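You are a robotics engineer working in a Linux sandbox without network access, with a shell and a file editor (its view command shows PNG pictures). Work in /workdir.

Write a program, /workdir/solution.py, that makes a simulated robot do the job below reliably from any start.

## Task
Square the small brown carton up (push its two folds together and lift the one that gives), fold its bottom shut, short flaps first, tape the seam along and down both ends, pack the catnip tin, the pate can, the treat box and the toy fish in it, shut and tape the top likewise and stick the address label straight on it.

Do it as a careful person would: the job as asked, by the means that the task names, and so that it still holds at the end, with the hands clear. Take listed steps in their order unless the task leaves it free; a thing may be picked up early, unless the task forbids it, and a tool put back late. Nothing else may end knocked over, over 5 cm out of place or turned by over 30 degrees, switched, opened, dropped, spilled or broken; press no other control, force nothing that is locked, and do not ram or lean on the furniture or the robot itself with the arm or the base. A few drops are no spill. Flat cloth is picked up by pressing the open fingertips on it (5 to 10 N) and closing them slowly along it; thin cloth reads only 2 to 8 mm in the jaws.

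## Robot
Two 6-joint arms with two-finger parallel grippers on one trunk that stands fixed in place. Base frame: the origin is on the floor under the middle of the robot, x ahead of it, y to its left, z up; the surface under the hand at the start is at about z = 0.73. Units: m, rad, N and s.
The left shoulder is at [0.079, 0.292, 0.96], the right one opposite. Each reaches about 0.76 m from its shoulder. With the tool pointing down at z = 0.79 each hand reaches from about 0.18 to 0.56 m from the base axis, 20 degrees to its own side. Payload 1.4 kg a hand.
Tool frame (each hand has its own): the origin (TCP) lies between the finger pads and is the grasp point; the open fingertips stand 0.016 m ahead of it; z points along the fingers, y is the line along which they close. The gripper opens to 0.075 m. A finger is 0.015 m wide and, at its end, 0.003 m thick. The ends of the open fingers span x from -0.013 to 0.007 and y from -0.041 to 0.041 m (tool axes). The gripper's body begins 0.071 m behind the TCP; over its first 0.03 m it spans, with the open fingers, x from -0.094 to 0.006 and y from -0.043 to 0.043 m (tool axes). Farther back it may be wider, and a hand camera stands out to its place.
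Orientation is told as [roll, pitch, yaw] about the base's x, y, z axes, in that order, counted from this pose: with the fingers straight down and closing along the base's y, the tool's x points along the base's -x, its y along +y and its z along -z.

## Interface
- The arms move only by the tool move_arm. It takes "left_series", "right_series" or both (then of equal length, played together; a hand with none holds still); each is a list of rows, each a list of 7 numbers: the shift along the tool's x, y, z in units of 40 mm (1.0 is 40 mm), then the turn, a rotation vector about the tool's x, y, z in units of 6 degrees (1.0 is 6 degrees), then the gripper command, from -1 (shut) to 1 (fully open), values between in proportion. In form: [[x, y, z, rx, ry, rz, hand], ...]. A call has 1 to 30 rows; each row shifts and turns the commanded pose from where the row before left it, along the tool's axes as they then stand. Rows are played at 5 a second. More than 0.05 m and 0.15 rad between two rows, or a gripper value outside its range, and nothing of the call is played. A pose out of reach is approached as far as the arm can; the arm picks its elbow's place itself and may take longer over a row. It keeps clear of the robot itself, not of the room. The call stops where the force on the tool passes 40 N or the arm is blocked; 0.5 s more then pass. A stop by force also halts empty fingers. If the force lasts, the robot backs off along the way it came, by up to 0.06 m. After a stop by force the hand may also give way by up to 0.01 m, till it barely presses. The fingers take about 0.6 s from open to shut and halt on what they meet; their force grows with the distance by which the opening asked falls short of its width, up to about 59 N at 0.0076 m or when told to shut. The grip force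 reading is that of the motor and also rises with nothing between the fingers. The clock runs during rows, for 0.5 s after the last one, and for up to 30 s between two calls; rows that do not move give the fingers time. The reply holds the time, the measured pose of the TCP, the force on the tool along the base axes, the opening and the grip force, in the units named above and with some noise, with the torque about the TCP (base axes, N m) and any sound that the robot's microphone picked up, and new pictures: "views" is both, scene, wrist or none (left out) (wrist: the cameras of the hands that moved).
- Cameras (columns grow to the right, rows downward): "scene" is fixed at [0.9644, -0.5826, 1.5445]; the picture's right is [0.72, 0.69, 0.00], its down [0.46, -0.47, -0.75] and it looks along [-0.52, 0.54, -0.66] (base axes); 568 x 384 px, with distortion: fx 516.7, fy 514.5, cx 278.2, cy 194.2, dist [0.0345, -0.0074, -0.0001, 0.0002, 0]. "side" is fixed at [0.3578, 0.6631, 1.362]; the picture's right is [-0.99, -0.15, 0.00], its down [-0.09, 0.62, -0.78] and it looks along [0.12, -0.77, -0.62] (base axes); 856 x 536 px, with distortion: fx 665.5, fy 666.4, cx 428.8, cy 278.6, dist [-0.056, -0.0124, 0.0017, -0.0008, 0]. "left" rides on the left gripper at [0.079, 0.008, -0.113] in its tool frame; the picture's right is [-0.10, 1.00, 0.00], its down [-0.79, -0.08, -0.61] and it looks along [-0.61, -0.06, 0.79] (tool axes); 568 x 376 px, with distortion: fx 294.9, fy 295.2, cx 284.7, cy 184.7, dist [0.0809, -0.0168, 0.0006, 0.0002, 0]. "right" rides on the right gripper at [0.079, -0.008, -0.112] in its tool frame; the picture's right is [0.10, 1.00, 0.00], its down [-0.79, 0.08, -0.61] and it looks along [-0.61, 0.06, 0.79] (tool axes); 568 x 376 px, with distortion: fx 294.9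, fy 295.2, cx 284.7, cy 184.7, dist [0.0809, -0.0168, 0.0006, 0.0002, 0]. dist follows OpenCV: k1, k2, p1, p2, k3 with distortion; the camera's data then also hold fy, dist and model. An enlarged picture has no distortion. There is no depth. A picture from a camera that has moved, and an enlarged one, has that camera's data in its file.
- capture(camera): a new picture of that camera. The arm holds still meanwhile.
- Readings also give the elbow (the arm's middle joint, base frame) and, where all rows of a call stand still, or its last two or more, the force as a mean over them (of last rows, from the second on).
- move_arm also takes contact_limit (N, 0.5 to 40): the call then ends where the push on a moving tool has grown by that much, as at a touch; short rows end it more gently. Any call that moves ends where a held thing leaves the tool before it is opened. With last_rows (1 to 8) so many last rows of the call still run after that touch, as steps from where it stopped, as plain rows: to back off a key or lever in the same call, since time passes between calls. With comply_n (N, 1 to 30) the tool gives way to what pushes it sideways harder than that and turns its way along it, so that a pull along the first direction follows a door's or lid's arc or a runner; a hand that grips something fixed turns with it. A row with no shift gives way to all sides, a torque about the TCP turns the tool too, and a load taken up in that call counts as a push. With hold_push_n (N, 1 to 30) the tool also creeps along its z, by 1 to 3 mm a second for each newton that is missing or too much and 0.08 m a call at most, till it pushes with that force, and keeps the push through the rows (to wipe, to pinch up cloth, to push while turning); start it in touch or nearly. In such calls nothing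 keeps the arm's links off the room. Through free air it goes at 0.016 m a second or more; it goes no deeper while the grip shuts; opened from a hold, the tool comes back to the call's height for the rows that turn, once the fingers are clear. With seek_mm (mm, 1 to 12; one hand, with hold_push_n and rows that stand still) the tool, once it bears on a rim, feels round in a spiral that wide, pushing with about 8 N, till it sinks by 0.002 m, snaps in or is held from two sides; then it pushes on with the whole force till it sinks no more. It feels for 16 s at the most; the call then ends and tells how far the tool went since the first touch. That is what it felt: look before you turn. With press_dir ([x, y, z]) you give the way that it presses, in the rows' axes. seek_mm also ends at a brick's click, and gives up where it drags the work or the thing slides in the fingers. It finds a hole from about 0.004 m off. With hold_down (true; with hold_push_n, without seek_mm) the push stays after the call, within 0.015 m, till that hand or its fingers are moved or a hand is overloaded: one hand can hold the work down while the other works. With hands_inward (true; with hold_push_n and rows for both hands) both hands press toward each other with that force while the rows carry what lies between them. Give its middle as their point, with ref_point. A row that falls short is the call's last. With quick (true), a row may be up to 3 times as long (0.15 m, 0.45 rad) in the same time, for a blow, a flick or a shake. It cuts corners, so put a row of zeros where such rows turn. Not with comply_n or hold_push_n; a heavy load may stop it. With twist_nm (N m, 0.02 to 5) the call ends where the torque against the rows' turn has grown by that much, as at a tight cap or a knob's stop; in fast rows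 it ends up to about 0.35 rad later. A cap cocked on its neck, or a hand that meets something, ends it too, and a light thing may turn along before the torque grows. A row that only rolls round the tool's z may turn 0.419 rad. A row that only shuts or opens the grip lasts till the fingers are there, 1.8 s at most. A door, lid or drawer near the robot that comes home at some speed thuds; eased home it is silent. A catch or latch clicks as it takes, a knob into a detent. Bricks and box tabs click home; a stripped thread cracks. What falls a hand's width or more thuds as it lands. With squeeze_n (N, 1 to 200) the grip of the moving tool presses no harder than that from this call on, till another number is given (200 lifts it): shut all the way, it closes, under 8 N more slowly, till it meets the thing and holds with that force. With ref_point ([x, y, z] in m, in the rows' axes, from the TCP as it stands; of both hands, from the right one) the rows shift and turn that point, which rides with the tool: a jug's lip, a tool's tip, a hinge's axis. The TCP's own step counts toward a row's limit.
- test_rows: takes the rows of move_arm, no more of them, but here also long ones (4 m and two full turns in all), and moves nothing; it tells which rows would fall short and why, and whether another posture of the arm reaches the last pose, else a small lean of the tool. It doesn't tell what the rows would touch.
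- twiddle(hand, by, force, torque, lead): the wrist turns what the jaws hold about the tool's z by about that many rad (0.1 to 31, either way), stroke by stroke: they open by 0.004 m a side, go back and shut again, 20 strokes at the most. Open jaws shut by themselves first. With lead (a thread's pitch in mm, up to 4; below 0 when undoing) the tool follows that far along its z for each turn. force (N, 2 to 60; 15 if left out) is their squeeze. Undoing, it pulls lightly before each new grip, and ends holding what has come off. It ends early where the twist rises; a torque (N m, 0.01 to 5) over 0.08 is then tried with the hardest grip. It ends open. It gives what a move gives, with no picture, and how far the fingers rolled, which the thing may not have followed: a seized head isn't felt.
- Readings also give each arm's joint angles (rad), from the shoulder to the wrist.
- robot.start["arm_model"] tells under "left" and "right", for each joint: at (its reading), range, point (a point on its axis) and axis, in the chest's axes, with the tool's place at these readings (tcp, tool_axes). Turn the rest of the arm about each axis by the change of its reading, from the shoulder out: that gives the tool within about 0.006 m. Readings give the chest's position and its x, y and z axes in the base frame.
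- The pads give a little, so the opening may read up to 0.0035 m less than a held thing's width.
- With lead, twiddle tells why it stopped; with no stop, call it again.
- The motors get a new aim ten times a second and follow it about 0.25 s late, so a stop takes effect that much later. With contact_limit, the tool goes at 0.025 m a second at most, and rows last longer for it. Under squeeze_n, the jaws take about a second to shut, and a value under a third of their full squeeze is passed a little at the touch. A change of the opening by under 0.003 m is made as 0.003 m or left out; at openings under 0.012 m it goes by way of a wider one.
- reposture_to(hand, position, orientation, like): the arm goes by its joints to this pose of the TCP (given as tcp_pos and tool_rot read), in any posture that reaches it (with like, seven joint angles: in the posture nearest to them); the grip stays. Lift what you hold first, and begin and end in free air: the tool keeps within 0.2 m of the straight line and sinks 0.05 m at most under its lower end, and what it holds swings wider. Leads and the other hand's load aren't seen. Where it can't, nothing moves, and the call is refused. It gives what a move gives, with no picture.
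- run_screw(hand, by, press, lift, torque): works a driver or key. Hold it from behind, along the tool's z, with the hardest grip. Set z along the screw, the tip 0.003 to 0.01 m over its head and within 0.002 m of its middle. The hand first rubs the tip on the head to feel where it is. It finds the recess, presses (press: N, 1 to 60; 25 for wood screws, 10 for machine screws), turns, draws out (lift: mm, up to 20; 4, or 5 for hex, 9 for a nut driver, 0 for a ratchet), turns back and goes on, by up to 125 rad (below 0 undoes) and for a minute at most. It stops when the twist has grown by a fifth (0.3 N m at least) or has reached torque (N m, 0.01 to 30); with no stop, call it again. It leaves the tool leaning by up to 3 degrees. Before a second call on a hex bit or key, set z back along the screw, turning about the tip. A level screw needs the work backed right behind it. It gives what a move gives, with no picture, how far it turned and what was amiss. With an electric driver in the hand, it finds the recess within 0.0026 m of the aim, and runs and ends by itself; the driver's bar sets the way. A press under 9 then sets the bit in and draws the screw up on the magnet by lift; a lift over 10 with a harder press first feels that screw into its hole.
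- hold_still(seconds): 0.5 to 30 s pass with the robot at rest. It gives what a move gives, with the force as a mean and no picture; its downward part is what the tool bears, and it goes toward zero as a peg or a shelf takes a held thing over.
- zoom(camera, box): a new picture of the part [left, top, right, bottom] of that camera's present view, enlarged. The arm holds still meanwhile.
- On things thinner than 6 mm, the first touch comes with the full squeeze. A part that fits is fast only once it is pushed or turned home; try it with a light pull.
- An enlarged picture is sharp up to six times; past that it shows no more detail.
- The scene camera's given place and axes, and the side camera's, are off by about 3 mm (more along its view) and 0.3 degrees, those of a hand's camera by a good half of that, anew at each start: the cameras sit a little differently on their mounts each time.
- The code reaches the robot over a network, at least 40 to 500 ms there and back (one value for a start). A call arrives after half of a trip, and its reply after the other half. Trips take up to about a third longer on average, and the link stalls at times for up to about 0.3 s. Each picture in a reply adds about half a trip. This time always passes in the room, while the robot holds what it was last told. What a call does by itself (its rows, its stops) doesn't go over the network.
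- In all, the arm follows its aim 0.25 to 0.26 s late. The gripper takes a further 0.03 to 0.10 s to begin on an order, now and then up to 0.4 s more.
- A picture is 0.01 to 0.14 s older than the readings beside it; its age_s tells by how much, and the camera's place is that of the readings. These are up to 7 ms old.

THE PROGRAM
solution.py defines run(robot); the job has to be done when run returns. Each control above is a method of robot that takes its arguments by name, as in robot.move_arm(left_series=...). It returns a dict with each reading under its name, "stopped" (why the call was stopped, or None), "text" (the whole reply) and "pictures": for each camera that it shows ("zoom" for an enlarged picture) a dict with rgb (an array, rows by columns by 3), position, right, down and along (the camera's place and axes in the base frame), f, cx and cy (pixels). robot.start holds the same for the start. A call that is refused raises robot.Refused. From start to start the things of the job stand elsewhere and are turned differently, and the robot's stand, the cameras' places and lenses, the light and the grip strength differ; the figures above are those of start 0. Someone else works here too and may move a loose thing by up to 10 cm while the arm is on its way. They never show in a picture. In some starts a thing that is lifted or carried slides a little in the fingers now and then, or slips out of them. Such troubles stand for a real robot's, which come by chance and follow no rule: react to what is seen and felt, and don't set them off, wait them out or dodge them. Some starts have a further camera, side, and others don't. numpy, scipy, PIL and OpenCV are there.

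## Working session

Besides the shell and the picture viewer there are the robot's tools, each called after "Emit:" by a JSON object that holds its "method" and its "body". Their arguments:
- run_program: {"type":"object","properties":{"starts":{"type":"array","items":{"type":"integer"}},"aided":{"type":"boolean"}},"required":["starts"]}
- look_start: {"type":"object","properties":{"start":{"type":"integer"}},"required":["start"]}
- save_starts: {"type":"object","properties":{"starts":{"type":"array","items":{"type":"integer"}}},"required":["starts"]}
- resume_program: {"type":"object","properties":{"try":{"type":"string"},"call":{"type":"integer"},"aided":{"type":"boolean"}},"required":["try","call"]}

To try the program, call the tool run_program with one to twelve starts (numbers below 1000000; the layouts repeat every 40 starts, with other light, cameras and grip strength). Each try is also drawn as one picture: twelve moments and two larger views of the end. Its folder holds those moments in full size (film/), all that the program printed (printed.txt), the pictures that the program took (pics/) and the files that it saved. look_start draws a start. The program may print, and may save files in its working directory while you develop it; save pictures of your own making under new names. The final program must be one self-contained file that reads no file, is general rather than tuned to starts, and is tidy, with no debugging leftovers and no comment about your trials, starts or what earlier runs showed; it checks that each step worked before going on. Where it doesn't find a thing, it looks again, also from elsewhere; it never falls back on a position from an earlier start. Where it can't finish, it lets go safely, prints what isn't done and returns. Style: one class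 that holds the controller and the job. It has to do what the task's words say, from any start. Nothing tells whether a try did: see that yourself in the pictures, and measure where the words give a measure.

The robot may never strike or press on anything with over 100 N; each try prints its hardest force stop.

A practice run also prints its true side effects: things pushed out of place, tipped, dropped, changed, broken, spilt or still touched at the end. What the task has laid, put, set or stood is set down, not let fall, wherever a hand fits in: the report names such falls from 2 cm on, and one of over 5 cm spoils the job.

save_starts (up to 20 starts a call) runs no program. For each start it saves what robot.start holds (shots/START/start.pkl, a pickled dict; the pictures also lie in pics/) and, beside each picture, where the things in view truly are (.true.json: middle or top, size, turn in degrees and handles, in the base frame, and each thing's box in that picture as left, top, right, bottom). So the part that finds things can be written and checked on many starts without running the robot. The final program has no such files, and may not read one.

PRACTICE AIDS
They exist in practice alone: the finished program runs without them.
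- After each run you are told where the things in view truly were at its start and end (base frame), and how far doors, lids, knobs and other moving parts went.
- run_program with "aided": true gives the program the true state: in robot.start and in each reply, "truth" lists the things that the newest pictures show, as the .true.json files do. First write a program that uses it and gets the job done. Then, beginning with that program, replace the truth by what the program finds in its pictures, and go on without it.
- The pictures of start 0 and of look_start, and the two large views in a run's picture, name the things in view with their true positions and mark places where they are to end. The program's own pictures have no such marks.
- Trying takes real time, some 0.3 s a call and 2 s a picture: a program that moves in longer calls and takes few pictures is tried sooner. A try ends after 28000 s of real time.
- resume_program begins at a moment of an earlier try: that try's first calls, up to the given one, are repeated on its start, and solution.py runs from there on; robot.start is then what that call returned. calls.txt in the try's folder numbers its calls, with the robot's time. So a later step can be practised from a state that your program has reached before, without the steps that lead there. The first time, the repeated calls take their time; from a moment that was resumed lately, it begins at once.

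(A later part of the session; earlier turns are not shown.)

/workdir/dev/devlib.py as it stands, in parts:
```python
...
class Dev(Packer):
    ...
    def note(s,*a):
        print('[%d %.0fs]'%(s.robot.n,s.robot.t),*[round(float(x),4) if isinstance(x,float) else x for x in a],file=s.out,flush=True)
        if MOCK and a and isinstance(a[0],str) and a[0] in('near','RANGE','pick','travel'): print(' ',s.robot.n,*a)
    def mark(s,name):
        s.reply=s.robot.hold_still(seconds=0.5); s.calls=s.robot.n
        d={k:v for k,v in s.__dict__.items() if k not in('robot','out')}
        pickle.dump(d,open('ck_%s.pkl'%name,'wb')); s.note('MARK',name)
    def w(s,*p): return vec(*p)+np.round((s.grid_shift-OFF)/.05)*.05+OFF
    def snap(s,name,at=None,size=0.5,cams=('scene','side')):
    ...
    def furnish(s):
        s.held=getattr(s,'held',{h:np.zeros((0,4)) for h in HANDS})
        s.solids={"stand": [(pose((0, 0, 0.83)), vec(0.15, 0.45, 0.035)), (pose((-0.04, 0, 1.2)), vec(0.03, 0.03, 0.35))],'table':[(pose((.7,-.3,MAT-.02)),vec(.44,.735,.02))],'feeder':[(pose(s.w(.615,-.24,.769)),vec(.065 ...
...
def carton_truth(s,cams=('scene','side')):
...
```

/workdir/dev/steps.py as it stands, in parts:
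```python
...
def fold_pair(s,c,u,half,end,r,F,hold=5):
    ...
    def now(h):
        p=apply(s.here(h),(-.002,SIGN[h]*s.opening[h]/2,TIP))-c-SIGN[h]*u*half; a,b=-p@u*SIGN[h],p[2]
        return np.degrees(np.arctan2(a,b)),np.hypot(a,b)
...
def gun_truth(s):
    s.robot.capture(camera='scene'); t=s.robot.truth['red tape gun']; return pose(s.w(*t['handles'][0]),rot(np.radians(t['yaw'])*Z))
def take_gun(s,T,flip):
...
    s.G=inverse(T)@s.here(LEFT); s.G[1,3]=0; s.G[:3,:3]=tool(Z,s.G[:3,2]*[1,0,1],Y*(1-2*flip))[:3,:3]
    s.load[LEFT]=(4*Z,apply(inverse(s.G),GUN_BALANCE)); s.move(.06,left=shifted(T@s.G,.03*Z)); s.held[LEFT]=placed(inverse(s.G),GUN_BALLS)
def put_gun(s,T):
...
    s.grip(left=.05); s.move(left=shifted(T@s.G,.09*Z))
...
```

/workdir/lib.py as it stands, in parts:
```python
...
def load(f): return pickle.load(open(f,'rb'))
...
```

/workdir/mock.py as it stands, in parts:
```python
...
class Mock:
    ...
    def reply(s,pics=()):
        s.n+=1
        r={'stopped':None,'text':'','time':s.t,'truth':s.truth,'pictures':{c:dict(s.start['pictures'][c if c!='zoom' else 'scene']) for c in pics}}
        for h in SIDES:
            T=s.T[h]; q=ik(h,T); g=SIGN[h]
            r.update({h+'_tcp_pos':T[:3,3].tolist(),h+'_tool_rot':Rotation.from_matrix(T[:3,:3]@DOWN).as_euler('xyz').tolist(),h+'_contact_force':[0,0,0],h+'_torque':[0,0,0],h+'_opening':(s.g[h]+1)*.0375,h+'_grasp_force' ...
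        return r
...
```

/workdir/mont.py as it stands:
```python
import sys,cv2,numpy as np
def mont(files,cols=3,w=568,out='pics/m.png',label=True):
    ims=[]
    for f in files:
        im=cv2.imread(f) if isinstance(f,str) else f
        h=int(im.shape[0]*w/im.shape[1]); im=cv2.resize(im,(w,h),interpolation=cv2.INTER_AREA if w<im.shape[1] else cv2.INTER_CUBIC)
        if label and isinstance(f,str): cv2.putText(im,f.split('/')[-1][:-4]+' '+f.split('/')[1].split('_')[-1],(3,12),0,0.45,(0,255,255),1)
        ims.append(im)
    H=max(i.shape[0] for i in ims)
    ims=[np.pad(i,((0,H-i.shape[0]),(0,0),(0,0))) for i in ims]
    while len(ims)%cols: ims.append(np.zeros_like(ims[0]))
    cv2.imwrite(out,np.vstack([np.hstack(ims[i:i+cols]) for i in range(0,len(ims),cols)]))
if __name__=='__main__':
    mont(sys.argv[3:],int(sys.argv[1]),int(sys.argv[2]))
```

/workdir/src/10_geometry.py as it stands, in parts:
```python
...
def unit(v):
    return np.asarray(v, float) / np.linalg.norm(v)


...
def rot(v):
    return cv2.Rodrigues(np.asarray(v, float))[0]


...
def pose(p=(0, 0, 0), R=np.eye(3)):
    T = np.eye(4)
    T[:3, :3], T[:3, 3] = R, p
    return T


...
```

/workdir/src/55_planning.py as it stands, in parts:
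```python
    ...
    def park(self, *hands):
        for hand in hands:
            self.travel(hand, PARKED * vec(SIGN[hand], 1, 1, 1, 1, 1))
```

```bash
cd /workdir && cat dev/devlib.py dev/steps.py dev/e19.py
```

```text
import pickle, base64, zlib, traceback
np.set_printoptions(precision=3, suppress=True, linewidth=220)
import os; MOCK=os.getcwd()=='/tmp/mock'
OFF=vec(-.006,-.0045,0)
class Tap:
    """Counts calls, logs them, keeps the newest truth."""
    def __init__(s, robot): s.r=robot; s.start=robot.start; s.Refused=robot.Refused; s.n=0; s.truth={}; s.log=[]; s.owner=None; s.t=0
    def __getattr__(s, name):
        def f(**k):
            r=getattr(s.r,name)(**k); s.n+=1; s.t=r.get('time',s.t)
            if r.get('pictures'):
                for t in r.get('truth') or []: s.truth[t['name']]=dict(t,call=s.n)
            o=s.owner
            if 'time' in r: s.log.append(dict(n=s.n,r={a:b for a,b in r.items() if a not in('pictures','truth')},cmd=dict(o.command),goal=dict(o.goal),drift=dict(o.drift),moved=[h for h in HANDS if h+'_series' in k]))
            odd=[l for l in r.get('text','').split('\n') if not l.startswith(('time','stops so far','left_','right_','chest','left joints allow','right joints allow')) and 'of its own' not in l and l.strip()]
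            if odd and name!='capture': o.note('TEXT',' | '.join(odd)[:400])
            return r
        return f
class Dev(Packer):
    def __init__(s, robot):
        s.out=open('notes.txt','w'); tap=Tap(robot); tap.owner=s
        if STATE:
            s.__dict__.update(pickle.loads(zlib.decompress(base64.b64decode(STATE)))); s.robot=tap; tap.n=s.calls
        else: Packer.__init__(s,tap)
    def note(s,*a):
        print('[%d %.0fs]'%(s.robot.n,s.robot.t),*[round(float(x),4) if isinstance(x,float) else x for x in a],file=s.out,flush=True)
        if MOCK and a and isinstance(a[0],str) and a[0] in('near','RANGE','pick','travel'): print(' ',s.robot.n,*a)
    def mark(s,name):
        s.reply=s.robot.hold_still(seconds=0.5); s.calls=s.robot.n
        d={k:v for k,v in s.__dict__.items() if k not in('robot','out')}
        pickle.dump(d,open('ck_%s.pkl'%name,'wb')); s.note('MARK',name)
    def w(s,*p): return vec(*p)+np.round((s.grid_shift-OFF)/.05)*.05+OFF
    def snap(s,name,at=None,size=0.5,cams=('scene','side')):
        for c in cams:
            if at is None: p=s.robot.capture(camera=c)['pictures'][c]
            else:
                if not hasattr(s,'fixed'): s.fixed={}
                if c not in s.fixed:
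                    p=s.robot.capture(camera=c)['pictures'][c]; s.fixed[c]=dict(p,pose=stated_pose(p),rgb=None,shape=p['rgb'].shape)
                p=s.fixed[c]; u,v=project(p,vec(*at)); H,W=p['shape'][:2]; r=min(W/2,p['f']*size/2/np.linalg.norm(p['pose'][:3,3]-at))
                u=np.clip(u,r,W-r); v=np.clip(v,r*H/W,H-r*H/W)
                p=s.robot.zoom(camera=c,box=[int(u-r),int(v-r*H/W),int(u+r),int(v+r*H/W)])['pictures']['zoom']
            cv2.imwrite('s%04d_%s_%s.jpg'%(s.robot.n,name,c),p['rgb'][:,:,::-1])
        s.tell(name,len(cams))
    def tell(s,name,back=2):
        T={k:t for k,t in s.robot.truth.items() if t['call']>s.robot.n-back}; o=[]
        for k,t in sorted(T.items()):
            k=k.replace('small brown carton','').strip()
            if 'now' in t: o.append('%s=%.0f'%(''.join(x[0] for x in k.split()[:2]),t['now']))
            elif k in getattr(s,'watch',('','red tape gun')) or k not in('','red tape gun','inside','catnip tin','pate can','treat box','toy fish','address label','label feeder'): o.append('%s%s y%s t%s'%(k,t.get('centre'),t.get('yaw'),t.get('tilt')))
        s.note('SNAP',name,' '.join(o))
    def here(s,h): return s.aim(h) if MOCK else Packer.here(s,h)
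    def furnish(s):
        s.held=getattr(s,'held',{h:np.zeros((0,4)) for h in HANDS})
        s.solids={"stand": [(pose((0, 0, 0.83)), vec(0.15, 0.45, 0.035)), (pose((-0.04, 0, 1.2)), vec(0.03, 0.03, 0.35))],'table':[(pose((.7,-.3,MAT-.02)),vec(.44,.735,.02))],'feeder':[(pose(s.w(.615,-.24,.769)),vec(.065,.06,.037))],'label':[(pose(s.w(.59,-.24,.807)),vec(.057,.038,.002))],'sign':[(pose(s.w(.78,.07,.85),rot(.5*Y)),vec(.003,.21,.14))],'gun':gun_boxes(pose(s.w(.396,.323,.761),rot(.035*Z)))}
    def send(s,tracks,*a,**o):
        W={}
        for h in tracks:
            q=min(tracks[h],key=joint_margin)
            if joint_margin(q)<0: s.note('RANGE',h,q.round(2))
        if MOCK and hasattr(s,'solids'):
            for i in range(len(next(iter(tracks.values())))):
                A={h:s.balls(h,tracks[h][i] if h in tracks else None) for h in HANDS}
                W['arms']=min(W.get('arms',1),gap_between(*A.values()))
                for h in tracks:
                    for k,b in s.solids.items():
                        if k!='carton': W[h+' '+k]=min(W.get(h+' '+k,1),ball_gaps(A[h][8*(k=='table'):],b).min())
            W={k:round(v*1000) for k,v in W.items() if v<.006}
            if W: s.note('near',W)
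        Packer.send(s,tracks,*a,**o)
    def keep(s,name,p): pickle.dump(p,open('p_%s.pkl'%name,'wb')); return p
    def err(s,name,*hands):
        for h in hands:
            A,B=s.here(h),s.aim(h); s.note(name,h,'tip',apply(A,TIP*Z),'err mm',((apply(A,TIP*Z)-apply(B,TIP*Z))*1000).round(1),'deg',np.degrees(rotvec(A[:3,:3]@B[:3,:3].T)).round(1),'F',s.reply[h+'_contact_force'],'open',s.reply[h+'_opening'])
def run(robot):
    s=Dev(robot)
    try: experiment(s)
    except Exception:
        s.note('FAIL',' < '.join(re.findall(r'line \d+, in \w+',traceback.format_exc())[::-1]),traceback.format_exc().strip().split('\n')[-1]); s.err('end',*HANDS); s.snap('end',(.45,.05,.85),.8)
        if MOCK: print(traceback.format_exc()[-900:])
    pickle.dump(s.robot.log,open('log.pkl','wb'))
def carton_truth(s,cams=('scene','side')):
    for c in cams: s.robot.capture(camera=c)
    T={k.replace('small brown carton','').strip():t for k,t in s.robot.truth.items() if t['call']>s.robot.n-len(cams)}
    th=[t['now'] if k!='back wall' else 180-t['now'] for k,t in T.items() if k.endswith('wall')]; th=np.radians(th[0] if th else 90); c,n,t=np.cos(th),np.sin(th),.00175
    W=dict(front=vec(0,0,0),left=vec(.105-.075*c+t*n,.075*n+t*(1+c),0),right=vec(-.105-.075*c-t*n,.075*n+t*(1-c),0),back=vec(-.15*c,.15*n+2*t,0)); m=sum(W.values())/4; P=[];Q=[]
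    for k,e in T.items():
        a=(k or 'front wall').split()
        if a[-1]=='wall': P.append(W[a[0]]-m); Q.append(e['centre'])
        if a[-1]=='flap': P.append(W[a[0]]-m+Z*(1 if a[1]=='top' else -1)*(.0507 if a[0] in('front','back') else .047)); Q.append(e['pivot'])
    P,Q=np.array(P),np.array(Q); R=Rotation.align_vectors(Q-Q.mean(0),P-P.mean(0))[0].as_matrix()
    K=pose(s.w(*(Q.mean(0)-R@P.mean(0))),R); A={k.replace('small brown carton ',''):t for k,t in s.robot.truth.items()}
    F=np.radians([[A.get('%s %s flap'%(a,e),{}).get('now',0) for a in ('front','left','back','right')] for e in ('top','bottom')])
    if not MOCK and hasattr(s,'solids'): s.solids['carton']=carton_panels(K,th,F)
    return K,th
Dev.carton_truth=carton_truth
def fold_short(s,K,end=120):
    u=unit(K[:3,0]*[1,1,0]); u=u*np.sign(u[1]); c=K[:3,3]; s.opening={h:.04 for h in HANDS}
    def at(h,a,gap=.004,r=.055,t=.75):
        n=SIGN[h]*u; a=np.radians(a)
        return tool(c+n*.107+.047*Z+r*(Z*np.cos(a)-n*np.sin(a))+gap*(n*np.cos(a)+Z*np.sin(a)),-n*np.sin(t)-Z*np.cos(t),np.cross(n,Z))
    s.swing(**{h:at(h,0,.05) for h in HANDS}); s.move(**{h:at(h,0,.02) for h in HANDS}); s.settle(*HANDS)
    s.move(.04,**{h:[at(h,a,.008) for a in (0,15,30,45,60)] for h in HANDS}); s.snap('sf60',c+.05*Z,.6,('scene',)); s.err('',*HANDS)
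    s.move(.04,**{h:[at(h,a) for a in (75,90,105,120,end)] for h in HANDS}); s.robot.hold_still(seconds=8); s.snap('sfend',c+.05*Z,.6,('side',)); s.err('',*HANDS)
    s.move(.08,**{h:[at(h,80),at(h,40,.05)] for h in HANDS}); s.snap('sffree',c+.05*Z,.6)
def drag(s,c,u,to,turn):
    s.opening={h:.05 for h in HANDS}; G={h:tool(c+SIGN[h]*.1*u+.011*Z,-Z,u) for h in HANDS}
    s.move(**{h:shifted(G[h],.03*Z) for h in HANDS}); s.move(.03,**G)
    s.push={h:(-4*Z+2*unit(to-c),TIP*Z) for h in HANDS}
    M=pose(to,rot(turn*Z))@pose(-c); s.move(.05,**{h:M@G[h] for h in HANDS})
    s.push={h:None for h in HANDS}; s.move(**{h:shifted(s.aim(h),.06*Z) for h in HANDS})
def edge_pose(p,n,t,o):
    n=rot(-.35*(n[1]>0)*Z)@n
    T=tool(p,n*np.sin(t)-Z*np.cos(t),n*np.sign(n[1]))@pose((.002,0,0)); return shifted(T,-(.003+o/2)*(n*np.cos(t)+Z*np.sin(t)))
def square(s,A,B,level=.008,top=110):
    u=unit(A-B); o=level/np.sin(.55)-.006; s.opening={LEFT:0,RIGHT:o}
    G={LEFT:edge_pose(A+.0034*Z,-u,.55,0),RIGHT:edge_pose(B+level*Z,u,.55,o)}
    def off(a,z): return {h:shifted(G[h],SIGN[h]*u*a+z*Z) for h in HANDS}
    def force(f,d=u,down=0): s.push={LEFT:(-f*(d@u)*u-(1.5+f/8)*Z,TIP*Z),RIGHT:(f*d-down*Z,TIP*Z)}
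    s.swing(**off(.015,.07)); s.move(**off(.014,.008)); s.settle(*HANDS); force(0,u,2); s.move(.03,**off(.012,-.001)); s.move(.02,**off(0,-.001))
    for f in (4,7,12,18):
        force(f,u,1.5*(f<7)); s.send({h:[s.goal[h]]*2 for h in HANDS})
        if f==7: s.move(.03,right=shifted(G[RIGHT],.015*Z))
        if max(apart(s.here(h),s.aim(h))[0] for h in HANDS)>.025: raise Trouble('lost at %d'%f)
    def at(a,f,back=0):
        t=np.radians(a); PA=A-.6*u*.15*(1-np.cos(min(t,1.57))); PB=PA-(.21+.15*np.cos(t))*u+(.0035+.15*np.sin(t))*Z; force(f,unit(PA-PB))
        s.move(.05,left=edge_pose(PA+back*u+.0034*Z,-u,max(.55,t-1.05),0),right=edge_pose(PB+back*(Z-u),u,.55,o))
    for a,f in ((12,18),(20,15),(30,12),(45,9),(60,7),(75,6),(90,5),(105,4)):
        at(a,f)
        if max(apart(s.here(h),s.aim(h))[0] for h in HANDS)>.04: raise Trouble('lost at %d'%a)
    s.sq=(A-.09*u,u,o)
def lean(s,a,f):
    PA,u,o=s.sq; t=np.radians(a); PB=PA-(.21+.15*np.cos(t))*u+(.0035+.15*np.sin(t))*Z; s.push[RIGHT]=(f*unit(.35*u-Z),TIP*Z)
    s.move(.05,right=edge_pose(PB,u,.55,o))
def pad_pose(p,n,t,up=Z):
    y=n*np.cos(t)+up*np.sin(t)
    return tool(p+.0375*y,n*np.sin(t)-up*np.cos(t),y*np.sign(n[1]))@pose((.002,0,0))

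def stand_up(s,K,to,lean=.7):
    a=unit(K[:3,2]*[1,1,0]); a=a*np.sign(a[0]); u=np.cross(Z,a); c=K[:3,3]
    f0=np.r_[(c+.1267*a)[:2],MAT]; f1=np.r_[(to-.0785*a)[:2],MAT]
    def at(ph,sg,side,back=0):
        t=min(1,ph/1.2); foot=f0+t*(f1-f0)+.012*np.sin(np.pi*t)*Z
        H=foot+rot(u*ph)@(-.1774*a+.1553*Z)+side*u; d=rot(u*np.clip(ph+.3,lean,1.35))@-a; z=unit(-d+sg*.45*u)
        return tool(H+.04*d-back*z,z,sg*np.cross(u,d))
    PH=np.linspace(0,np.pi/2,10)
    m,h,sg,side=max((round(s.margin(h,at(0,sg,side,.08),at(np.pi/2,sg,side,.05),*[at(p,sg,side) for p in PH]),2),h,sg,side) for h in HANDS for sg in (1,-1) for side in (-.02*sg,))
    s.note('stand_up',m,h,sg,side)
    if MOCK: print(m,h,sg)
    s.opening[h]=.06; G=at(0,sg,side)
    s.swing(**{h:shifted(at(0,sg,side,.08),-.02*Z)}); s.move(.08,**{h:shifted(G,-.025*Z-.008*a)}); s.snap('pinch0',c+.05*Z,.6,('side',))
    s.opening[h]=.01; s.move(.05,**{h:G}); s.grip(25,**{h:0}); s.snap('pinch',c+.05*Z,.6,('side',))
    s.move(.08,**{h:[at(p,sg,side) for p in PH[1:6]]}); s.snap('mid',c+.05*Z,.6,('scene',))
    s.move(.08,**{h:[at(p,sg,side) for p in PH[6:8]]}); s.snap('mid',c+.05*Z,.6,('scene',))
    s.move(.05,**{h:[at(p,sg,side) for p in PH[8:]]}); s.snap('up',c+.05*Z,.6,('scene',)); s.err('up',h)
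    s.grip(**{h:.03}); s.move(**{h:at(np.pi/2,sg,side,.05)})
def turn_by_flap(s,K,to,turn,top):
    u=unit(K[:3,0]*[1,1,0]); c=K[:3,3]; M=pose(np.r_[to[:2],c[2]],rot(turn*Z))@pose(-c)
    def plan(h,side,sg,lean,bend):
        n=side*np.cross(Z,u); G=tool(c+.0767*n+(top-c[2]+.045)*Z,-Z+lean*u+bend*n,sg*n); up=pose((0,0,-.045))
        return [G@up,G,shifted(G,.005*Z),shifted(M@G,.005*Z),M@G,M@G@up]
    e,p=s.best(lambda least,*p:s.ease(p[0],plan(*p),s.boxes(('carton',)),.04,least=least),HANDS,(1,-1),(1,-1),(0,.3,-.3,.6,-.6),(0,)); s.note('pick',e,p); h=p[0]; P=plan(*p)
    s.opening[h]=.04; s.travel(h,P[0]); s.move(**{h:P[1]}); s.grip(25,**{h:0})
    s.move(.06,**{h:P[2:5]}); s.grip(**{h:.04}); s.move(**{h:P[5]}); s.solids['carton']=[(M@T,b) for T,b in s.solids['carton']]; s.park(h)
def crease(s,c,u,hands,a=155,depth=.022):
    O={}
    def at(h,o,z,p=None):
        lean,t=p or O[h]; return tool(c+SIGN[h]*u*(.1095-o/2)+z*Z,-Z+lean*np.cross(u,Z)-t*SIGN[h]*u,u)
    for h in hands: s.opening[h]=.05; O[h]=s.pick(h,lambda *p:[at(h,.04,z,p) for z in (.05,-depth)],(.3,.4,.2),(.1,.2,.3),but=('carton',)); s.travel(h,at(h,.04,.05))
    s.push={h:(-4*Z,TIP*Z) if h in hands else None for h in HANDS}
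    s.move(.05,**{h:at(h,.042,-depth) for h in hands}); end=.003+depth*np.tan(np.radians(180-a))
    for o in (.036,.025,end):
        s.opening.update({h:o for h in hands}); s.send({h:[s.solve(h,at(h,o,-depth))]*2 for h in hands},squeeze_n=30)
    s.robot.hold_still(seconds=5); s.snap('crease',c,.4,('scene',)); s.err('',*hands); s.push={h:None for h in HANDS}
    s.opening.update({h:.045 for h in hands}); s.move(.06,**{h:[at(h,.035,-depth/2),at(h,.035,.05)] for h in hands})
def fold_pair(s,c,u,half,end,r,F,hold=5):
    s.opening={h:.06 for h in HANDS}; O={}
    def jaws(a): return np.interp(a,(35,75),(.06,.02))
    def at(h,a,gap=.002,p=None):
        t,lean=p or O[h]; n=SIGN[h]*u; o=jaws(a); t=t*np.interp(a,(30,75),(.6,1)); a=np.radians(a); z=unit(-n*np.sin(t)-Z*np.cos(t)+lean*np.cross(u,Z))
        return tool(c+n*half+r*(Z*np.cos(a)-n*np.sin(a))+gap*(n*np.cos(a)+Z*np.sin(a)),z,u)@pose((.002,-SIGN[h]*o/2,0))
    for h in HANDS: O[h]=s.pick(h,lambda *p:[shifted(at(h,0,.012,p),.035*Z),at(h,end,0,p)],(.75,.85,.95),(.1,.3,-.1,.5,.7),but=('carton',))
    for h in HANDS: s.travel(h,shifted(at(h,0,.012),.035*Z))
    s.move(**{h:at(h,0,.008) for h in HANDS})
    def now(h):
        p=apply(s.here(h),(-.002,SIGN[h]*s.opening[h]/2,TIP))-c-SIGN[h]*u*half; a,b=-p@u*SIGN[h],p[2]
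        return np.degrees(np.arctan2(a,b)),np.hypot(a,b)
    A={h:0 for h in HANDS}
    for i in range(14):
        to={h:min(A[h]+16,min(A.values())+24,end) for h in HANDS}
        s.push={h:(-F*np.interp(A[h],(0,10,40,90),(.7,1,1,.7))*(SIGN[h]*u*np.cos(np.radians(A[h]))+Z*np.sin(np.radians(A[h]))),vec(0,SIGN[h]*jaws(to[h])/2,TIP)) for h in HANDS}; s.opening={h:jaws(to[h]) for h in HANDS}
        s.move(.05,**{h:at(h,to[h]) for h in HANDS}); A={h:now(h)[0]+2 for h in HANDS}; s.note([s.reply[h+'_contact_force'] for h in HANDS],np.array([now(h) for h in HANDS]).ravel())
        if min(A.values())>end-5: break
    else: raise Trouble('flap jammed')
    s.robot.hold_still(seconds=hold); s.snap('fp',c,.4,('scene',)); s.err('',*HANDS); s.push={h:None for h in HANDS}
    s.move(.06,**{h:[at(h,70),at(h,40),shifted(at(h,10,.02),.02*Z)] for h in HANDS})
def gun_truth(s):
    s.robot.capture(camera='scene'); t=s.robot.truth['red tape gun']; return pose(s.w(*t['handles'][0]),rot(np.radians(t['yaw'])*Z))
def take_gun(s,T,flip):
    s.G=pose((.04 if flip else .028,0,-.009),DOWN@rot(flip*np.pi*Z)); s.opening[LEFT]=.05; s.solids['gun']=gun_boxes(T)
    s.travel(LEFT,shifted(T@s.G,.08*Z)); del s.solids['gun']; s.move(left=shifted(T@s.G,.004*Z)); s.settle(LEFT); s.move(left=T@s.G); s.grip(left=0)
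    s.G=inverse(T)@s.here(LEFT); s.G[1,3]=0; s.G[:3,:3]=tool(Z,s.G[:3,2]*[1,0,1],Y*(1-2*flip))[:3,:3]
    s.load[LEFT]=(4*Z,apply(inverse(s.G),GUN_BALANCE)); s.move(.06,left=shifted(T@s.G,.03*Z)); s.held[LEFT]=placed(inverse(s.G),GUN_BALLS)
def put_gun(s,T):
    s.move(left=shifted(T@s.G,.03*Z)); s.held[LEFT]=np.zeros((0,4)); s.move(.04,left=shifted(T@s.G,-.002*Z)); s.load[LEFT]=None; s.send({LEFT:[s.goal[LEFT]]})
    s.grip(left=.05); s.move(left=shifted(T@s.G,.09*Z))
def gun_pose(C,d,a,h,tau):
    gx=-(Z*np.cos(tau)+d*np.sin(tau)); gy=-(d*np.cos(tau)-Z*np.sin(tau)); R=np.stack([gx,gy,np.cross(gx,gy)],1)
    return pose(C+a*d+h*Z-R@ROLLER,R)
def experiment(s):
    s.watch=('','red tape gun'); D=np.radians; s.furnish()
    K,th=s.carton_truth()
    if MOCK: K=pose(s.w(.422,.04,.858),rot(1.57*Z)); s.solids['carton']=carton_panels(K,1.57,[[0,1.2,0,1.2],[0]*4])
    u=unit(K[:3,0]*[1,1,0]); u=u*np.sign(u[1]); crease(s,K[:3,3]+.047*Z,u,(RIGHT,))
    if not MOCK: K,th=s.carton_truth()
    turn_by_flap(s,K,s.w(.42,.02,0),D(-60),.909)
    K,th=s.carton_truth()
    if MOCK: K=pose(s.w(.42,.02,.858),rot(D(30)*Z))
    u=unit(K[:3,1]*[1,1,0]); u=u*np.sign(u[1])
    s.mark('turned'); fold_pair(s,K[:3,3]+.0507*Z,u,.0767,90,.055,5); s.carton_truth(); s.park(*HANDS); s.snap('long',K[:3,3],.5)
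    T=gun_truth(s); take_gun(s,T,0); T2=pose(s.w(.40,.355,.761),rot(D(-80)*Z))@pose((-.13,-.027,0)); put_gun(s,T2)
    s.snap('turned',(.42,.35,.8),.5,('scene',)); T=T2 if MOCK else gun_truth(s); s.note(T2[:3,3],T[:3,3]); take_gun(s,T,1); s.snap('flipped',(.42,.35,.8),.5,('scene',)); s.note(s.G); s.mark('gun')
```

```bash
cd /workdir && cat src/20_pictures.py src/60_looking.py mock.py build.py show.sh lib.py && cat runs/042_start0/notes.txt | tail -30
```

```text
# ---------------------------------------------------------------- pictures

def stated_pose(picture):
    axes = np.stack([picture["right"], picture["down"], picture["along"]], 1)
    return pose(picture["position"], Rotation.from_matrix(axes).as_matrix())


def rays(picture, pixels):
    """Rays through pixels, in the camera's axes."""
    lens = np.array([[picture["f"], 0, picture["cx"]], [0, picture.get("fy", picture["f"]), picture["cy"]],
                     [0, 0, 1]])
    xy = cv2.undistortPoints(np.asarray(pixels, float).reshape(-1, 1, 2), lens,
                             np.asarray(picture.get("dist", np.zeros(5)), float)).reshape(-1, 2)
    return np.c_[xy, np.ones(len(xy))]


def project(picture, points):
    """Pixels of points; those behind or far beside the camera fall outside the picture."""
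    p = apply(inverse(picture["pose"]), points)
    depth = np.maximum(p[..., 2], 1e-4)
    x, y = p[..., 0] / depth, p[..., 1] / depth
    k1, k2, p1, p2 = picture.get("dist", np.zeros(5))[:4]
    x, y = np.clip(x, -4, 4), np.clip(y, -4, 4)
    r2 = np.minimum(x * x + y * y, 2.0)
    gain = 1 + k1 * r2 + k2 * r2 * r2
    u = x * gain + 2 * p1 * x * y + p2 * (r2 + 2 * x * x)
    v = y * gain + 2 * p2 * x * y + p1 * (r2 + 2 * y * y)
    return np.stack([picture["f"] * u + picture["cx"], picture.get("fy", picture["f"]) * v + picture["cy"]], -1)


def mat_mask(rgb):
    hue, sat, val = cv2.split(cv2.cvtColor(cv2.GaussianBlur(rgb, (0, 0), 1.2), cv2.COLOR_RGB2HSV))
    return ((hue > 52) & (hue < 90) & (sat > 30) & (sat < 190) & (val > 25)).astype(np.uint8)


def grid_ridges(picture):
    """Rays to points on the mat's lines, and the normal of the plane through each bit of line."""
    mask = cv2.morphologyEx(mat_mask(picture["rgb"]), cv2.MORPH_CLOSE, np.ones((3, 3)))
    mask = cv2.erode(mask, np.ones((9, 9)), borderValue=0) > 0
    if mask.sum() < 500:
        return None
    grey = cv2.GaussianBlur(np.log(picture["rgb"].astype(np.float32).sum(2) + 20), (0, 0), 1.3)
    gx, gy = (cv2.Sobel(grey, cv2.CV_32F, *order) / 8 for order in ((1, 0), (0, 1)))
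    xx, yy, xy = (cv2.Sobel(grey, cv2.CV_32F, *order) / 4 for order in ((2, 0), (0, 2), (1, 1)))
    a, b, c = (cv2.GaussianBlur(term * mask, (0, 0), 3.5)
               for term in (xx * xx + xy * xy, xy * (xx + yy), yy * yy + xy * xy))
    angle = np.arctan2(2 * b, a - c) / 2
    nx, ny = np.cos(angle), np.sin(angle)
    curve = xx * nx * nx + 2 * xy * nx * ny + yy * ny * ny
    step = -(gx * nx + gy * ny) / np.minimum(curve, -1e-6)
    noise = np.median(np.abs(xx + yy - curve)[mask])
    on = mask & (curve < -max(4 * noise, 0.002)) & (abs(step) < 0.55) & (np.hypot(2 * b, a - c) > (a + c) / 2)
    if on.sum() < 150:
        return None
    pixels = np.argwhere(on)[:, ::-1] + np.c_[nx[on], ny[on]] * step[on][:, None]
    to_points = rays(picture, pixels)
    normals = np.cross(to_points, rays(picture, pixels + np.c_[-ny[on], nx[on]]))
    return to_points, normals / np.linalg.norm(normals, axis=1)[:, None]


def pose_on_grid(picture, guess, pivot):
    """Camera pose that puts the mat's lines on multiples of GRID, and its information matrix.

    The guess may be turned some degrees about `pivot`; the nearest grid cell is taken.
    """
    ridges = grid_ridges(picture)
    if ridges is None:
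        return None
    to_points, normals = ridges
    R, each = guess[:3, :3], np.arange(len(normals))
    for scale in (0.15, 0.1, 0.07, 0.05, 0.04, 0.03, 0.03):
        n = normals @ R.T
        runs = np.argmin(abs(n[:, :2]), 1)
        error, slope = n[each, runs], np.cross(n, np.eye(3)[runs])
        weight = (abs(n[each, 1 - runs]) > 0.3) / (1 + (error / scale) ** 2) ** 2
        R = rot(np.linalg.solve(slope.T @ (slope * weight[:, None]) + np.eye(3) / 2, -slope.T @ (weight * error))) @ R
    steep = -(to_points @ R.T)[:, 2] / np.linalg.norm(to_points, axis=1)
    keep = (abs(error) < 0.12) & (steep > 0.35)
    to_points, axis, steep, each = to_points[keep], 1 - runs[keep], steep[keep], np.arange(keep.sum())
    if min((axis == 0).sum(), (axis == 1).sum()) < 50:
        return None
    eye = pivot + R @ guess[:3, :3].T @ (guess[:3, 3] - pivot)
    d = to_points @ R.T
    heights = eye[2] - MAT + np.arange(-0.03, 0.03, 0.001)
    waves = np.exp(2j * np.pi / GRID * (eye[axis] - heights[:, None] * d[each, axis] / d[:, 2])) * steep ** 2
    phases = np.array([waves[:, axis == a].sum(1) for a in (0, 1)])
    best = np.argmax(abs(phases).sum(0))
    eye = np.r_[eye[:2] - np.angle(phases[:, best]) * GRID / (2 * np.pi), MAT + heights[best]]
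    for scale in (6, 4, 3, 2, 1.5, 1, 0.7, 0.7, 0.7):
        d, height = to_points @ R.T, eye[2] - MAT
        aside = np.round((eye[axis] - height * d[each, axis] / d[:, 2]) / GRID) * GRID - eye[axis]
        n = (np.eye(3)[axis] * height + np.outer(aside, Z)) / np.hypot(height, aside)[:, None]
        gain = picture["f"] / np.linalg.norm((n @ R)[:, :2], axis=1)
        error = (n * d).sum(1) * gain
        slope = np.c_[np.cross(d, n), -n * d[:, 2:] / height] * gain[:, None]
        weight = 1 / (1 + (error / scale) ** 2) ** 2
        information = slope.T @ (slope * weight[:, None]) + np.eye(6)
        step = np.linalg.solve(information, -slope.T @ (weight * error))
        R, eye = rot(step[:3]) @ R, eye + step[3:]
    return (pose(eye, R), information) if np.mean(abs(error) < 1) > 0.75 else None

    # ------------------------------------------------------------ looking and calibrating

    def look(self, hand):
        """A picture of a hand's camera with its true pose."""
        self.send({hand: [self.goal[hand]]}, views="wrist")
        return dict(self.reply["pictures"][hand], pose=self.here(hand) @ self.mount[hand], camera=hand)

    def viewpoint(self, hand, eye, target):
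        """An easy tool pose that has the camera at `eye` and `target` in view beyond the fingers."""
        sight = unit(np.subtract(target, eye))
        poses = []
        for angle in np.arange(0, 2 * np.pi, 0.15):
            R = rot(angle * sight) @ tool(Z, sight, np.cross(sight, X + Z))[:3, :3] @ rot(0.35 * Y)
            poses.append(pose(eye - R @ self.mount[hand][:3, 3], R))
        return max(poses, key=lambda T: min(self.margin(hand, T), 0.25)
                   - 0.02 * np.linalg.norm(joints_for(hand, T) - self.goal[hand]))

    def calibrate(self):
        """Look over the bench from many postures and fit each arm's errors to the mat's grid."""
        self.opening = {h: 0.0 for h in HANDS}
        sights, pictures = {h: [] for h in HANDS}, []
        for left, right in zip(SURVEY, SURVEY[::-1] * vec(-1, 1, 1, 1, -1, -1)):
            self.turn_joints(left=left, right=right)
            for hand in HANDS:
                picture = self.look(hand)
                pictures.append((picture, hand, self.joints(hand)))
                found = pose_on_grid(picture, picture["pose"], self.here(hand)[:3, 3])
                if found:
                    sights[hand].append((self.joints(hand), *found))
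        self.sights = sights  #dev
        if min(map(len, sights.values())) < 4:
            raise Trouble("the mat's grid is not seen well enough to calibrate the arms")
        self.fit_arms(sights)
        return [dict(p, pose=true_pose(h, q, self.errors[h]) @ self.mount[h]) for p, h, q in pictures]

    def fit_arms(self, sights):
        slips = [(camera @ inverse(self.mount[h]) - chain(h, q)[0])[:2, 3] for h in HANDS for q, camera, _ in sights[h]]
        self.grid_shift = np.r_[np.angle(np.exp(2j * np.pi / GRID * np.array(slips)).sum(0)) * GRID / (2 * np.pi), 0]
        for hand in HANDS:
            self.errors[hand], self.mount[hand] = fit_arm(hand, sights[hand], self.mount[hand], self.grid_shift)
            self.note("calibration", hand, len(sights[hand]), (self.errors[hand] * 1000).round(), self.grid_shift, np.array([np.linalg.norm(wrap((true_pose(hand, q, self.errors[hand]) - c @ inverse(self.mount[hand]))[:3, 3], GRID)) * 1000 for q, c, _ in sights[hand]]).round(1))  #dev
"""Kinematic stand-in for smoke tests: python3 mock.py [start]"""
import sys,os,runpy,copy
from kin import *
import geo
class Mock:
    class Refused(Exception): pass
    def __init__(s,n):
        s.start=geo.start(n); s.truth=list(geo.truth(n).values()); s.start['truth']=s.truth
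        s.T={h:read_pose(s.start,h) for h in SIDES}; s.g={h:1 for h in SIDES}; s.t=0; s.n=0
    def reply(s,pics=()):
        s.n+=1
        r={'stopped':None,'text':'','time':s.t,'truth':s.truth,'pictures':{c:dict(s.start['pictures'][c if c!='zoom' else 'scene']) for c in pics}}
        for h in SIDES:
            T=s.T[h]; q=ik(h,T); g=SIGN[h]
            r.update({h+'_tcp_pos':T[:3,3].tolist(),h+'_tool_rot':Rotation.from_matrix(T[:3,:3]@DOWN).as_euler('xyz').tolist(),h+'_contact_force':[0,0,0],h+'_torque':[0,0,0],h+'_opening':(s.g[h]+1)*.0375,h+'_grasp_force':0,h+'_joint angles':[-g*q[0],q[1],0,q[2],q[3],np.pi/2+g*q[4],-g*q[5]]})
        return r
    def move_arm(s,left_series=None,right_series=None,views=None,**k):
        if left_series and right_series: assert len(left_series)==len(right_series)
        for h,S in zip(SIDES,(left_series,right_series)):
            if S is None: continue
            assert 1<=len(S)<=30; worst=9
            for r in S:
                r=np.array(r); m=3 if k.get('quick') else 1
                assert np.linalg.norm(r[:3])*.04<=.05*m and np.linalg.norm(r[3:6])*np.radians(6)<=.15*m and abs(r[6])<=1,r
                s.T[h]=s.T[h]@pose(r[:3]*.04,rot(r[3:6]*np.radians(6))); s.g[h]=r[6]
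                q=ik(h,s.T[h])
                if margin(q)<worst: worst,wq,wp=margin(q),q,s.T[h][:3,3]
            if worst<0: print('  mock: call',s.n+1,h,'out of range',wq.round(2),wp.round(3))
        s.t+=len(left_series or right_series)*.2+.7
        return s.reply([h for h,S in zip(SIDES,(left_series,right_series)) if S and views in('wrist','both')]+(['scene'] if views in('scene','both') else []))
    def reposture_to(s,hand,position,orientation,**k): s.T[hand]=pose(position,Rotation.from_euler("xyz",orientation).as_matrix()@DOWN); return s.reply()
    def hold_still(s,seconds): s.t+=seconds; return s.reply()
    def capture(s,camera): return {'pictures':s.reply([camera])['pictures'],'truth':s.truth}
    def zoom(s,camera,box): return {'pictures':s.reply(['zoom'])['pictures'],'truth':s.truth}
if __name__=='__main__':
    m=Mock(int(sys.argv[1]) if len(sys.argv)>1 else 0); os.makedirs('/tmp/mock',exist_ok=True); os.chdir('/tmp/mock')
    G=runpy.run_path('/workdir/solution.py'); G.get('Packer',Mock).fit_arms=lambda s,x: setattr(s,'grid_shift',np.zeros(3))
    if G.get('STATE'): m.T=G['pickle'].loads(G['zlib'].decompress(G['base64'].b64decode(G['STATE'])))['command']
    G['run'](m); print('mock ok',m.n,'calls',round(m.t),'s')
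"""build.py [experiment.py [checkpoint.pkl]]: no argument builds the final program."""
import sys,glob,base64,zlib,pickle
src=''.join(open(f).read() for f in sorted(glob.glob('/workdir/src/*.py')))
if len(sys.argv)==1:
    src=''.join(l for l in src.splitlines(True) if not l.rstrip().endswith('#dev'))
else:
    st=''
    if len(sys.argv)>2:
        b=open(sys.argv[2],'rb').read(); st=base64.b64encode(zlib.compress(b)).decode(); print('resume at call',pickle.loads(b)['calls'])
    src+=open('/workdir/dev/devlib.py').read()+open('/workdir/dev/steps.py').read()+open(sys.argv[1]).read()+'\nSTATE=%r\n'%st
open('/workdir/solution.py','w').write(src); compile(src,'solution.py','exec')
# show.sh [cols width pattern]: notes and montage of the newest run
rm -f pics/m.png; d=$(sh last.sh); echo $d; cut -c1-220 $d/notes.txt | sed 's/red tape gun\[0.489, 0.344, 0.761\] y2.0 t0//'; python3 mont.py ${1:-4} ${2:-400} $d/s[0-9]*${3:-}.jpg
import glob,pickle
exec(''.join(open(f).read() for f in sorted(glob.glob('/workdir/src/*.py'))))
from mont import mont
np.set_printoptions(precision=3,suppress=True,linewidth=220)
def load(f): return pickle.load(open(f,'rb'))
def plane_view(p,origin,u,v,size,res,tick=0.01):
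    """picture of the plane origin+a*u+b*v (a right, b up), with tick marks"""
    a=np.arange(size[0],size[1],res); b=np.arange(size[3],size[2],-res)
    P=vec(*origin)+a[None,:,None]*vec(*u)+b[:,None,None]*vec(*v); uv=project(p,P).astype(np.float32)
    im=cv2.remap(p['rgb'][:,:,::-1].copy(),uv[...,0],uv[...,1],cv2.INTER_CUBIC)
    if tick:
        for i in np.arange(np.ceil(size[0]/tick),size[1]/tick):
            for j in np.arange(np.ceil(size[2]/tick),size[3]/tick):
                c=(int(round((i*tick-size[0])/res)),int(round((size[3]-j*tick)/res))); cv2.circle(im,c,1 if (i%5 or j%5) else 3,(255,0,0),-1)
                if i%5==0 and j%5==0: cv2.putText(im,'%d,%d'%(round(i*tick*1000),round(j*tick*1000)),(c[0]+3,c[1]-3),0,.4,(255,255,255),1)
    return im
def loadpng(f):
    import json
    p=json.load(open(f[:-4]+'.json')); p['rgb']=cv2.imread(f)[:,:,::-1].copy(); p['pose']=stated_pose(p); return p
[262 0s] pick right 1 [0.3, 0.1]
[267 508s] TEXT stopped in row 2 (right hand): the held thing left the tool; the commanded pose is now the measured one
[270 514s] SNAP crease [0.343, 0.036, 0.859] y-86.0 t90 bb=-2 bt=1 bw=92 fb=-1 ft=0 lb=94 rb=160 rt=0 rw=88
[270 514s]  right tip [ 0.423 -0.067  0.878] err mm [ 0.1 -0.6 -4.9] deg [ 0.2  0.6 -0.1] F [3.4, 2.0, 1.8] open 0.0134
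[273 516s] pick 1 ['right', 1, 1, 0.6, 0]
[283 539s] MARK turned
[283 539s] pick left 1 [0.75, 0.1]
[283 539s] pick right 1 [0.75, 0.5]
[287 549s] [[-5.5, 6.1, -1.2], [6.9, -2.2, 1.3]] [13.331  0.057  7.246  0.054]
[288 550s] [[-4.6, 7.7, 1.7], [5.3, -5.6, 1.9]] [24.611  0.057 12.698  0.054]
[289 551s] [[0.9, 2.8, 5.5], [5.5, -4.8, 2.1]] [33.062  0.057 16.818  0.055]
[290 553s] [[-0.2, 1.3, 4.8], [6.6, -4.0, 4.0]] [37.619  0.057 19.737  0.055]
[291 554s] [[-0.1, 2.2, 4.5], [5.7, -3.3, 3.6]] [41.502  0.056 24.141  0.056]
[292 555s] [[-0.1, 0.9, 4.8], [4.0, -3.1, 5.5]] [46.465  0.056 28.259  0.057]
[293 556s] [[0.4, 1.3, 3.8], [5.2, -4.5, 6.4]] [50.332  0.054 33.252  0.059]
[294 557s] [[1.8, 0.7, 4.1], [3.1, -3.1, 5.8]] [56.392  0.054 39.716  0.061]
[295 559s] [[0.6, -0.7, 4.9], [1.4, -2.6, 6.7]] [63.587  0.054 50.07   0.063]
[296 560s] [[2.1, -0.2, 4.6], [0.3, -3.1, 8.0]] [74.41   0.055 56.443  0.065]
[297 562s] [[-1.2, 0.7, 4.9], [-0.2, 0.0, 6.3]] [79.761  0.056 68.497  0.067]
[298 563s] [[-0.1, -0.2, 5.8], [0.5, -0.6, 6.9]] [84.407  0.058 76.954  0.065]
[299 563s] [[1.1, -0.3, 5.1], [-1.1, -0.1, 5.6]] [84.538  0.058 79.05   0.064]
[300 564s] [[1.4, 0.2, 4.4], [0.0, 0.0, 5.4]] [84.517  0.058 81.255  0.063]
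[300 564s] FAIL line 894, in fold_pair < line 920, in experiment < line 777, in run <run_path>.Trouble: flap jammed
[300 564s] end left tip [0.406 0.028 0.921] err mm [ 3.9 -0.9  3.6] deg [-0.5  0.3  0.1] F [1.4, 0.2, 4.4] open 0.019
[300 564s] end right tip [0.412 0.011 0.923] err mm [-3.7  6.3  7.9] deg [2.2 0.7 1.2] F [0.0, 0.0, 5.4] open 0.0204
[302 564s] SNAP end [0.376, 0.096, 0.858] y-147.0 t90 bb=88 bt=4 bw=92 fb=88 ft=8 lb=94 lw=88 rb=96 rt=0 rw=88
```

View /workdir/start0/pics/000_side.png

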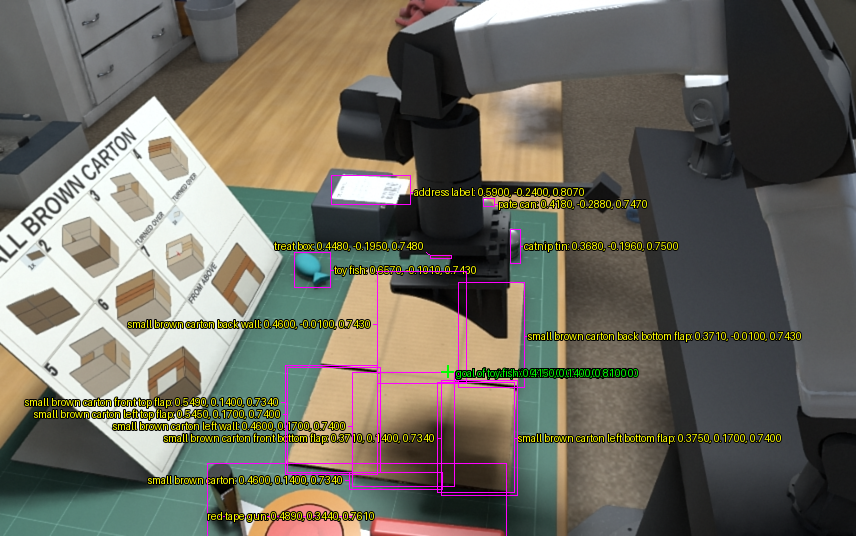

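```bash
cd /workdir && ls runs/007_start0/ pics | head -80; python3 - <<'E'
import json
d=json.load(open('shots/0/pics/'+[f for f in __import__('os').listdir('shots/0/pics') if 'side' in f and 'true' in f][0]))
for t in (d if isinstance(d,list) else d.get('things',d)):
    if 'gun' in str(t) or 'tape' in str(t) or 'label' in str(t): print(t)
E
```

```text
pics:
m.png

runs/007_start0/:
calls.txt
ck_cal.pkl
ck_down.pkl
film
film.png
log.pkl
notes.txt
p_gun0.pkl
p_gun1.pkl
p_gun2.pkl
p_gunz0.pkl
p_gunz1.pkl
p_gunz2.pkl
p_hand0.pkl
p_hand1.pkl
p_survey.pkl
pics
printed.txt
s0074_down_scene.jpg
s0076_down_side.jpg
s0080_a10_scene.jpg
s0082_a20_scene.jpg
s0084_a35_scene.jpg
s0086_a50_scene.jpg
s0088_a65_scene.jpg
s0090_free_scene.jpg
s0091_free_side.jpg
s0093_later_scene.jpg
solution.py
{'name': 'address label', 'centre': [0.59, -0.24, 0.807], 'size': [0.076, 0.114, 0.0], 'yaw': -90.0, 'tilt': 0, 'foot_top_z': [0.806, 0.808], 'box': [331, 175, 410, 204]}
{'name': 'red tape gun', 'centre': [0.489, 0.344, 0.761], 'size': [0.307, 0.125, 0.058], 'yaw': 2.0, 'tilt': 0, 'foot_top_z': [0.732, 0.79], 'handles': [[0.396, 0.323, 0.761]], 'box': [207, 463, 506, 570]}
```

```bash
cd /workdir && python3 - <<'E'
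from lib import *
ims=[]
for n in ('gun0','gun1','gun2','gunz0','gunz1','gunz2'):
    p=load('runs/007_start0/p_%s.pkl'%n); print(n,p['rgb'].shape)
    cv2.imwrite('/tmp/%s.png'%n,p['rgb'][:,:,::-1])
E
python3 mont.py 3 560 /tmp/gun0.png /tmp/gun1.png /tmp/gun2.png /tmp/gunz0.png /tmp/gunz1.png /tmp/gunz2.png
```

```text
gun0 (376, 568, 3)
gun1 (376, 568, 3)
gun2 (376, 568, 3)
gunz0 (377, 568, 3)
gunz1 (377, 568, 3)
gunz2 (377, 568, 3)
```

View /workdir/pics/m.png

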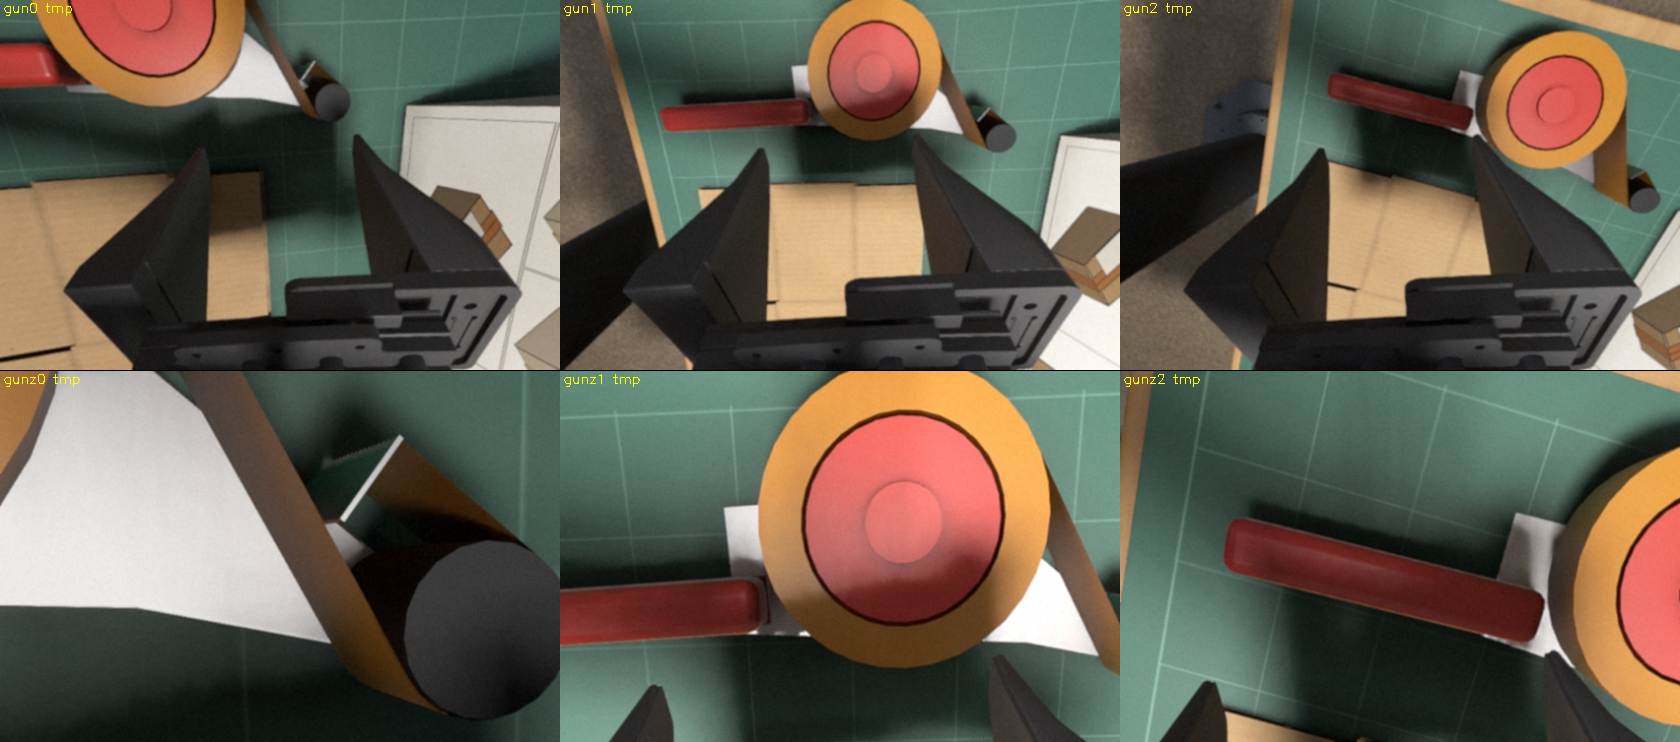

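```bash
cd /workdir && python3 - <<'E'
s=open('dev/steps.py').read()
s=s.replace("to={h:min(A[h]+16,min(A.values())+24,end) for h in HANDS}","to={h:min(A[h]+20,min(A.values())+32,end) for h in HANDS}")
s=s.replace("if min(A.values())>end-5: break","if min(A.values())>end-13 and min(to.values())==end: break")
s=s.replace("; s.note([s.reply[h+'_contact_force'] for h in HANDS],np.array([now(h) for h in HANDS]).ravel())","; s.note(np.array([now(h) for h in HANDS]).ravel())")
open('dev/steps.py','w').write(s)
E
cat > dev/e21.py <<'E'
def experiment(s):
    s.watch=('','red tape gun'); D=np.radians; s.furnish()
    K,th=s.carton_truth()
    if MOCK: K=pose(s.w(.42,.02,.858),rot(D(33)*Z))
    u=unit(K[:3,1]*[1,1,0]); u=u*np.sign(u[1])
    fold_pair(s,K[:3,3]+.0507*Z,u,.0767,90,.055,6); s.carton_truth(); s.park(*HANDS); s.snap('long',K[:3,3],.5); s.mark('long')
    T=gun_truth(s); take_gun(s,T,0); T2=pose(s.w(.40,.355,.761),rot(D(-80)*Z))@pose((-.13,-.027,0)); put_gun(s,T2)
    s.snap('turned',(.42,.35,.8),.5,('scene',)); T=T2 if MOCK else gun_truth(s); s.note(T2[:3,3],T[:3,3]); take_gun(s,T,1); s.snap('flipped',(.42,.35,.8),.5,('scene',)); s.note(s.G); s.mark('gun')
E
python3 build.py dev/e21.py runs/042_start0/ck_turned.pkl && python3 mock.py
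```

```text
resume at call 283
  285 pick left 1 [0.75, 0.1]
  285 pick right 1 [0.75, 0.5]
  289 near {'arms': 2}
  290 near {'arms': 4}
mock ok 40 calls 60 s
```

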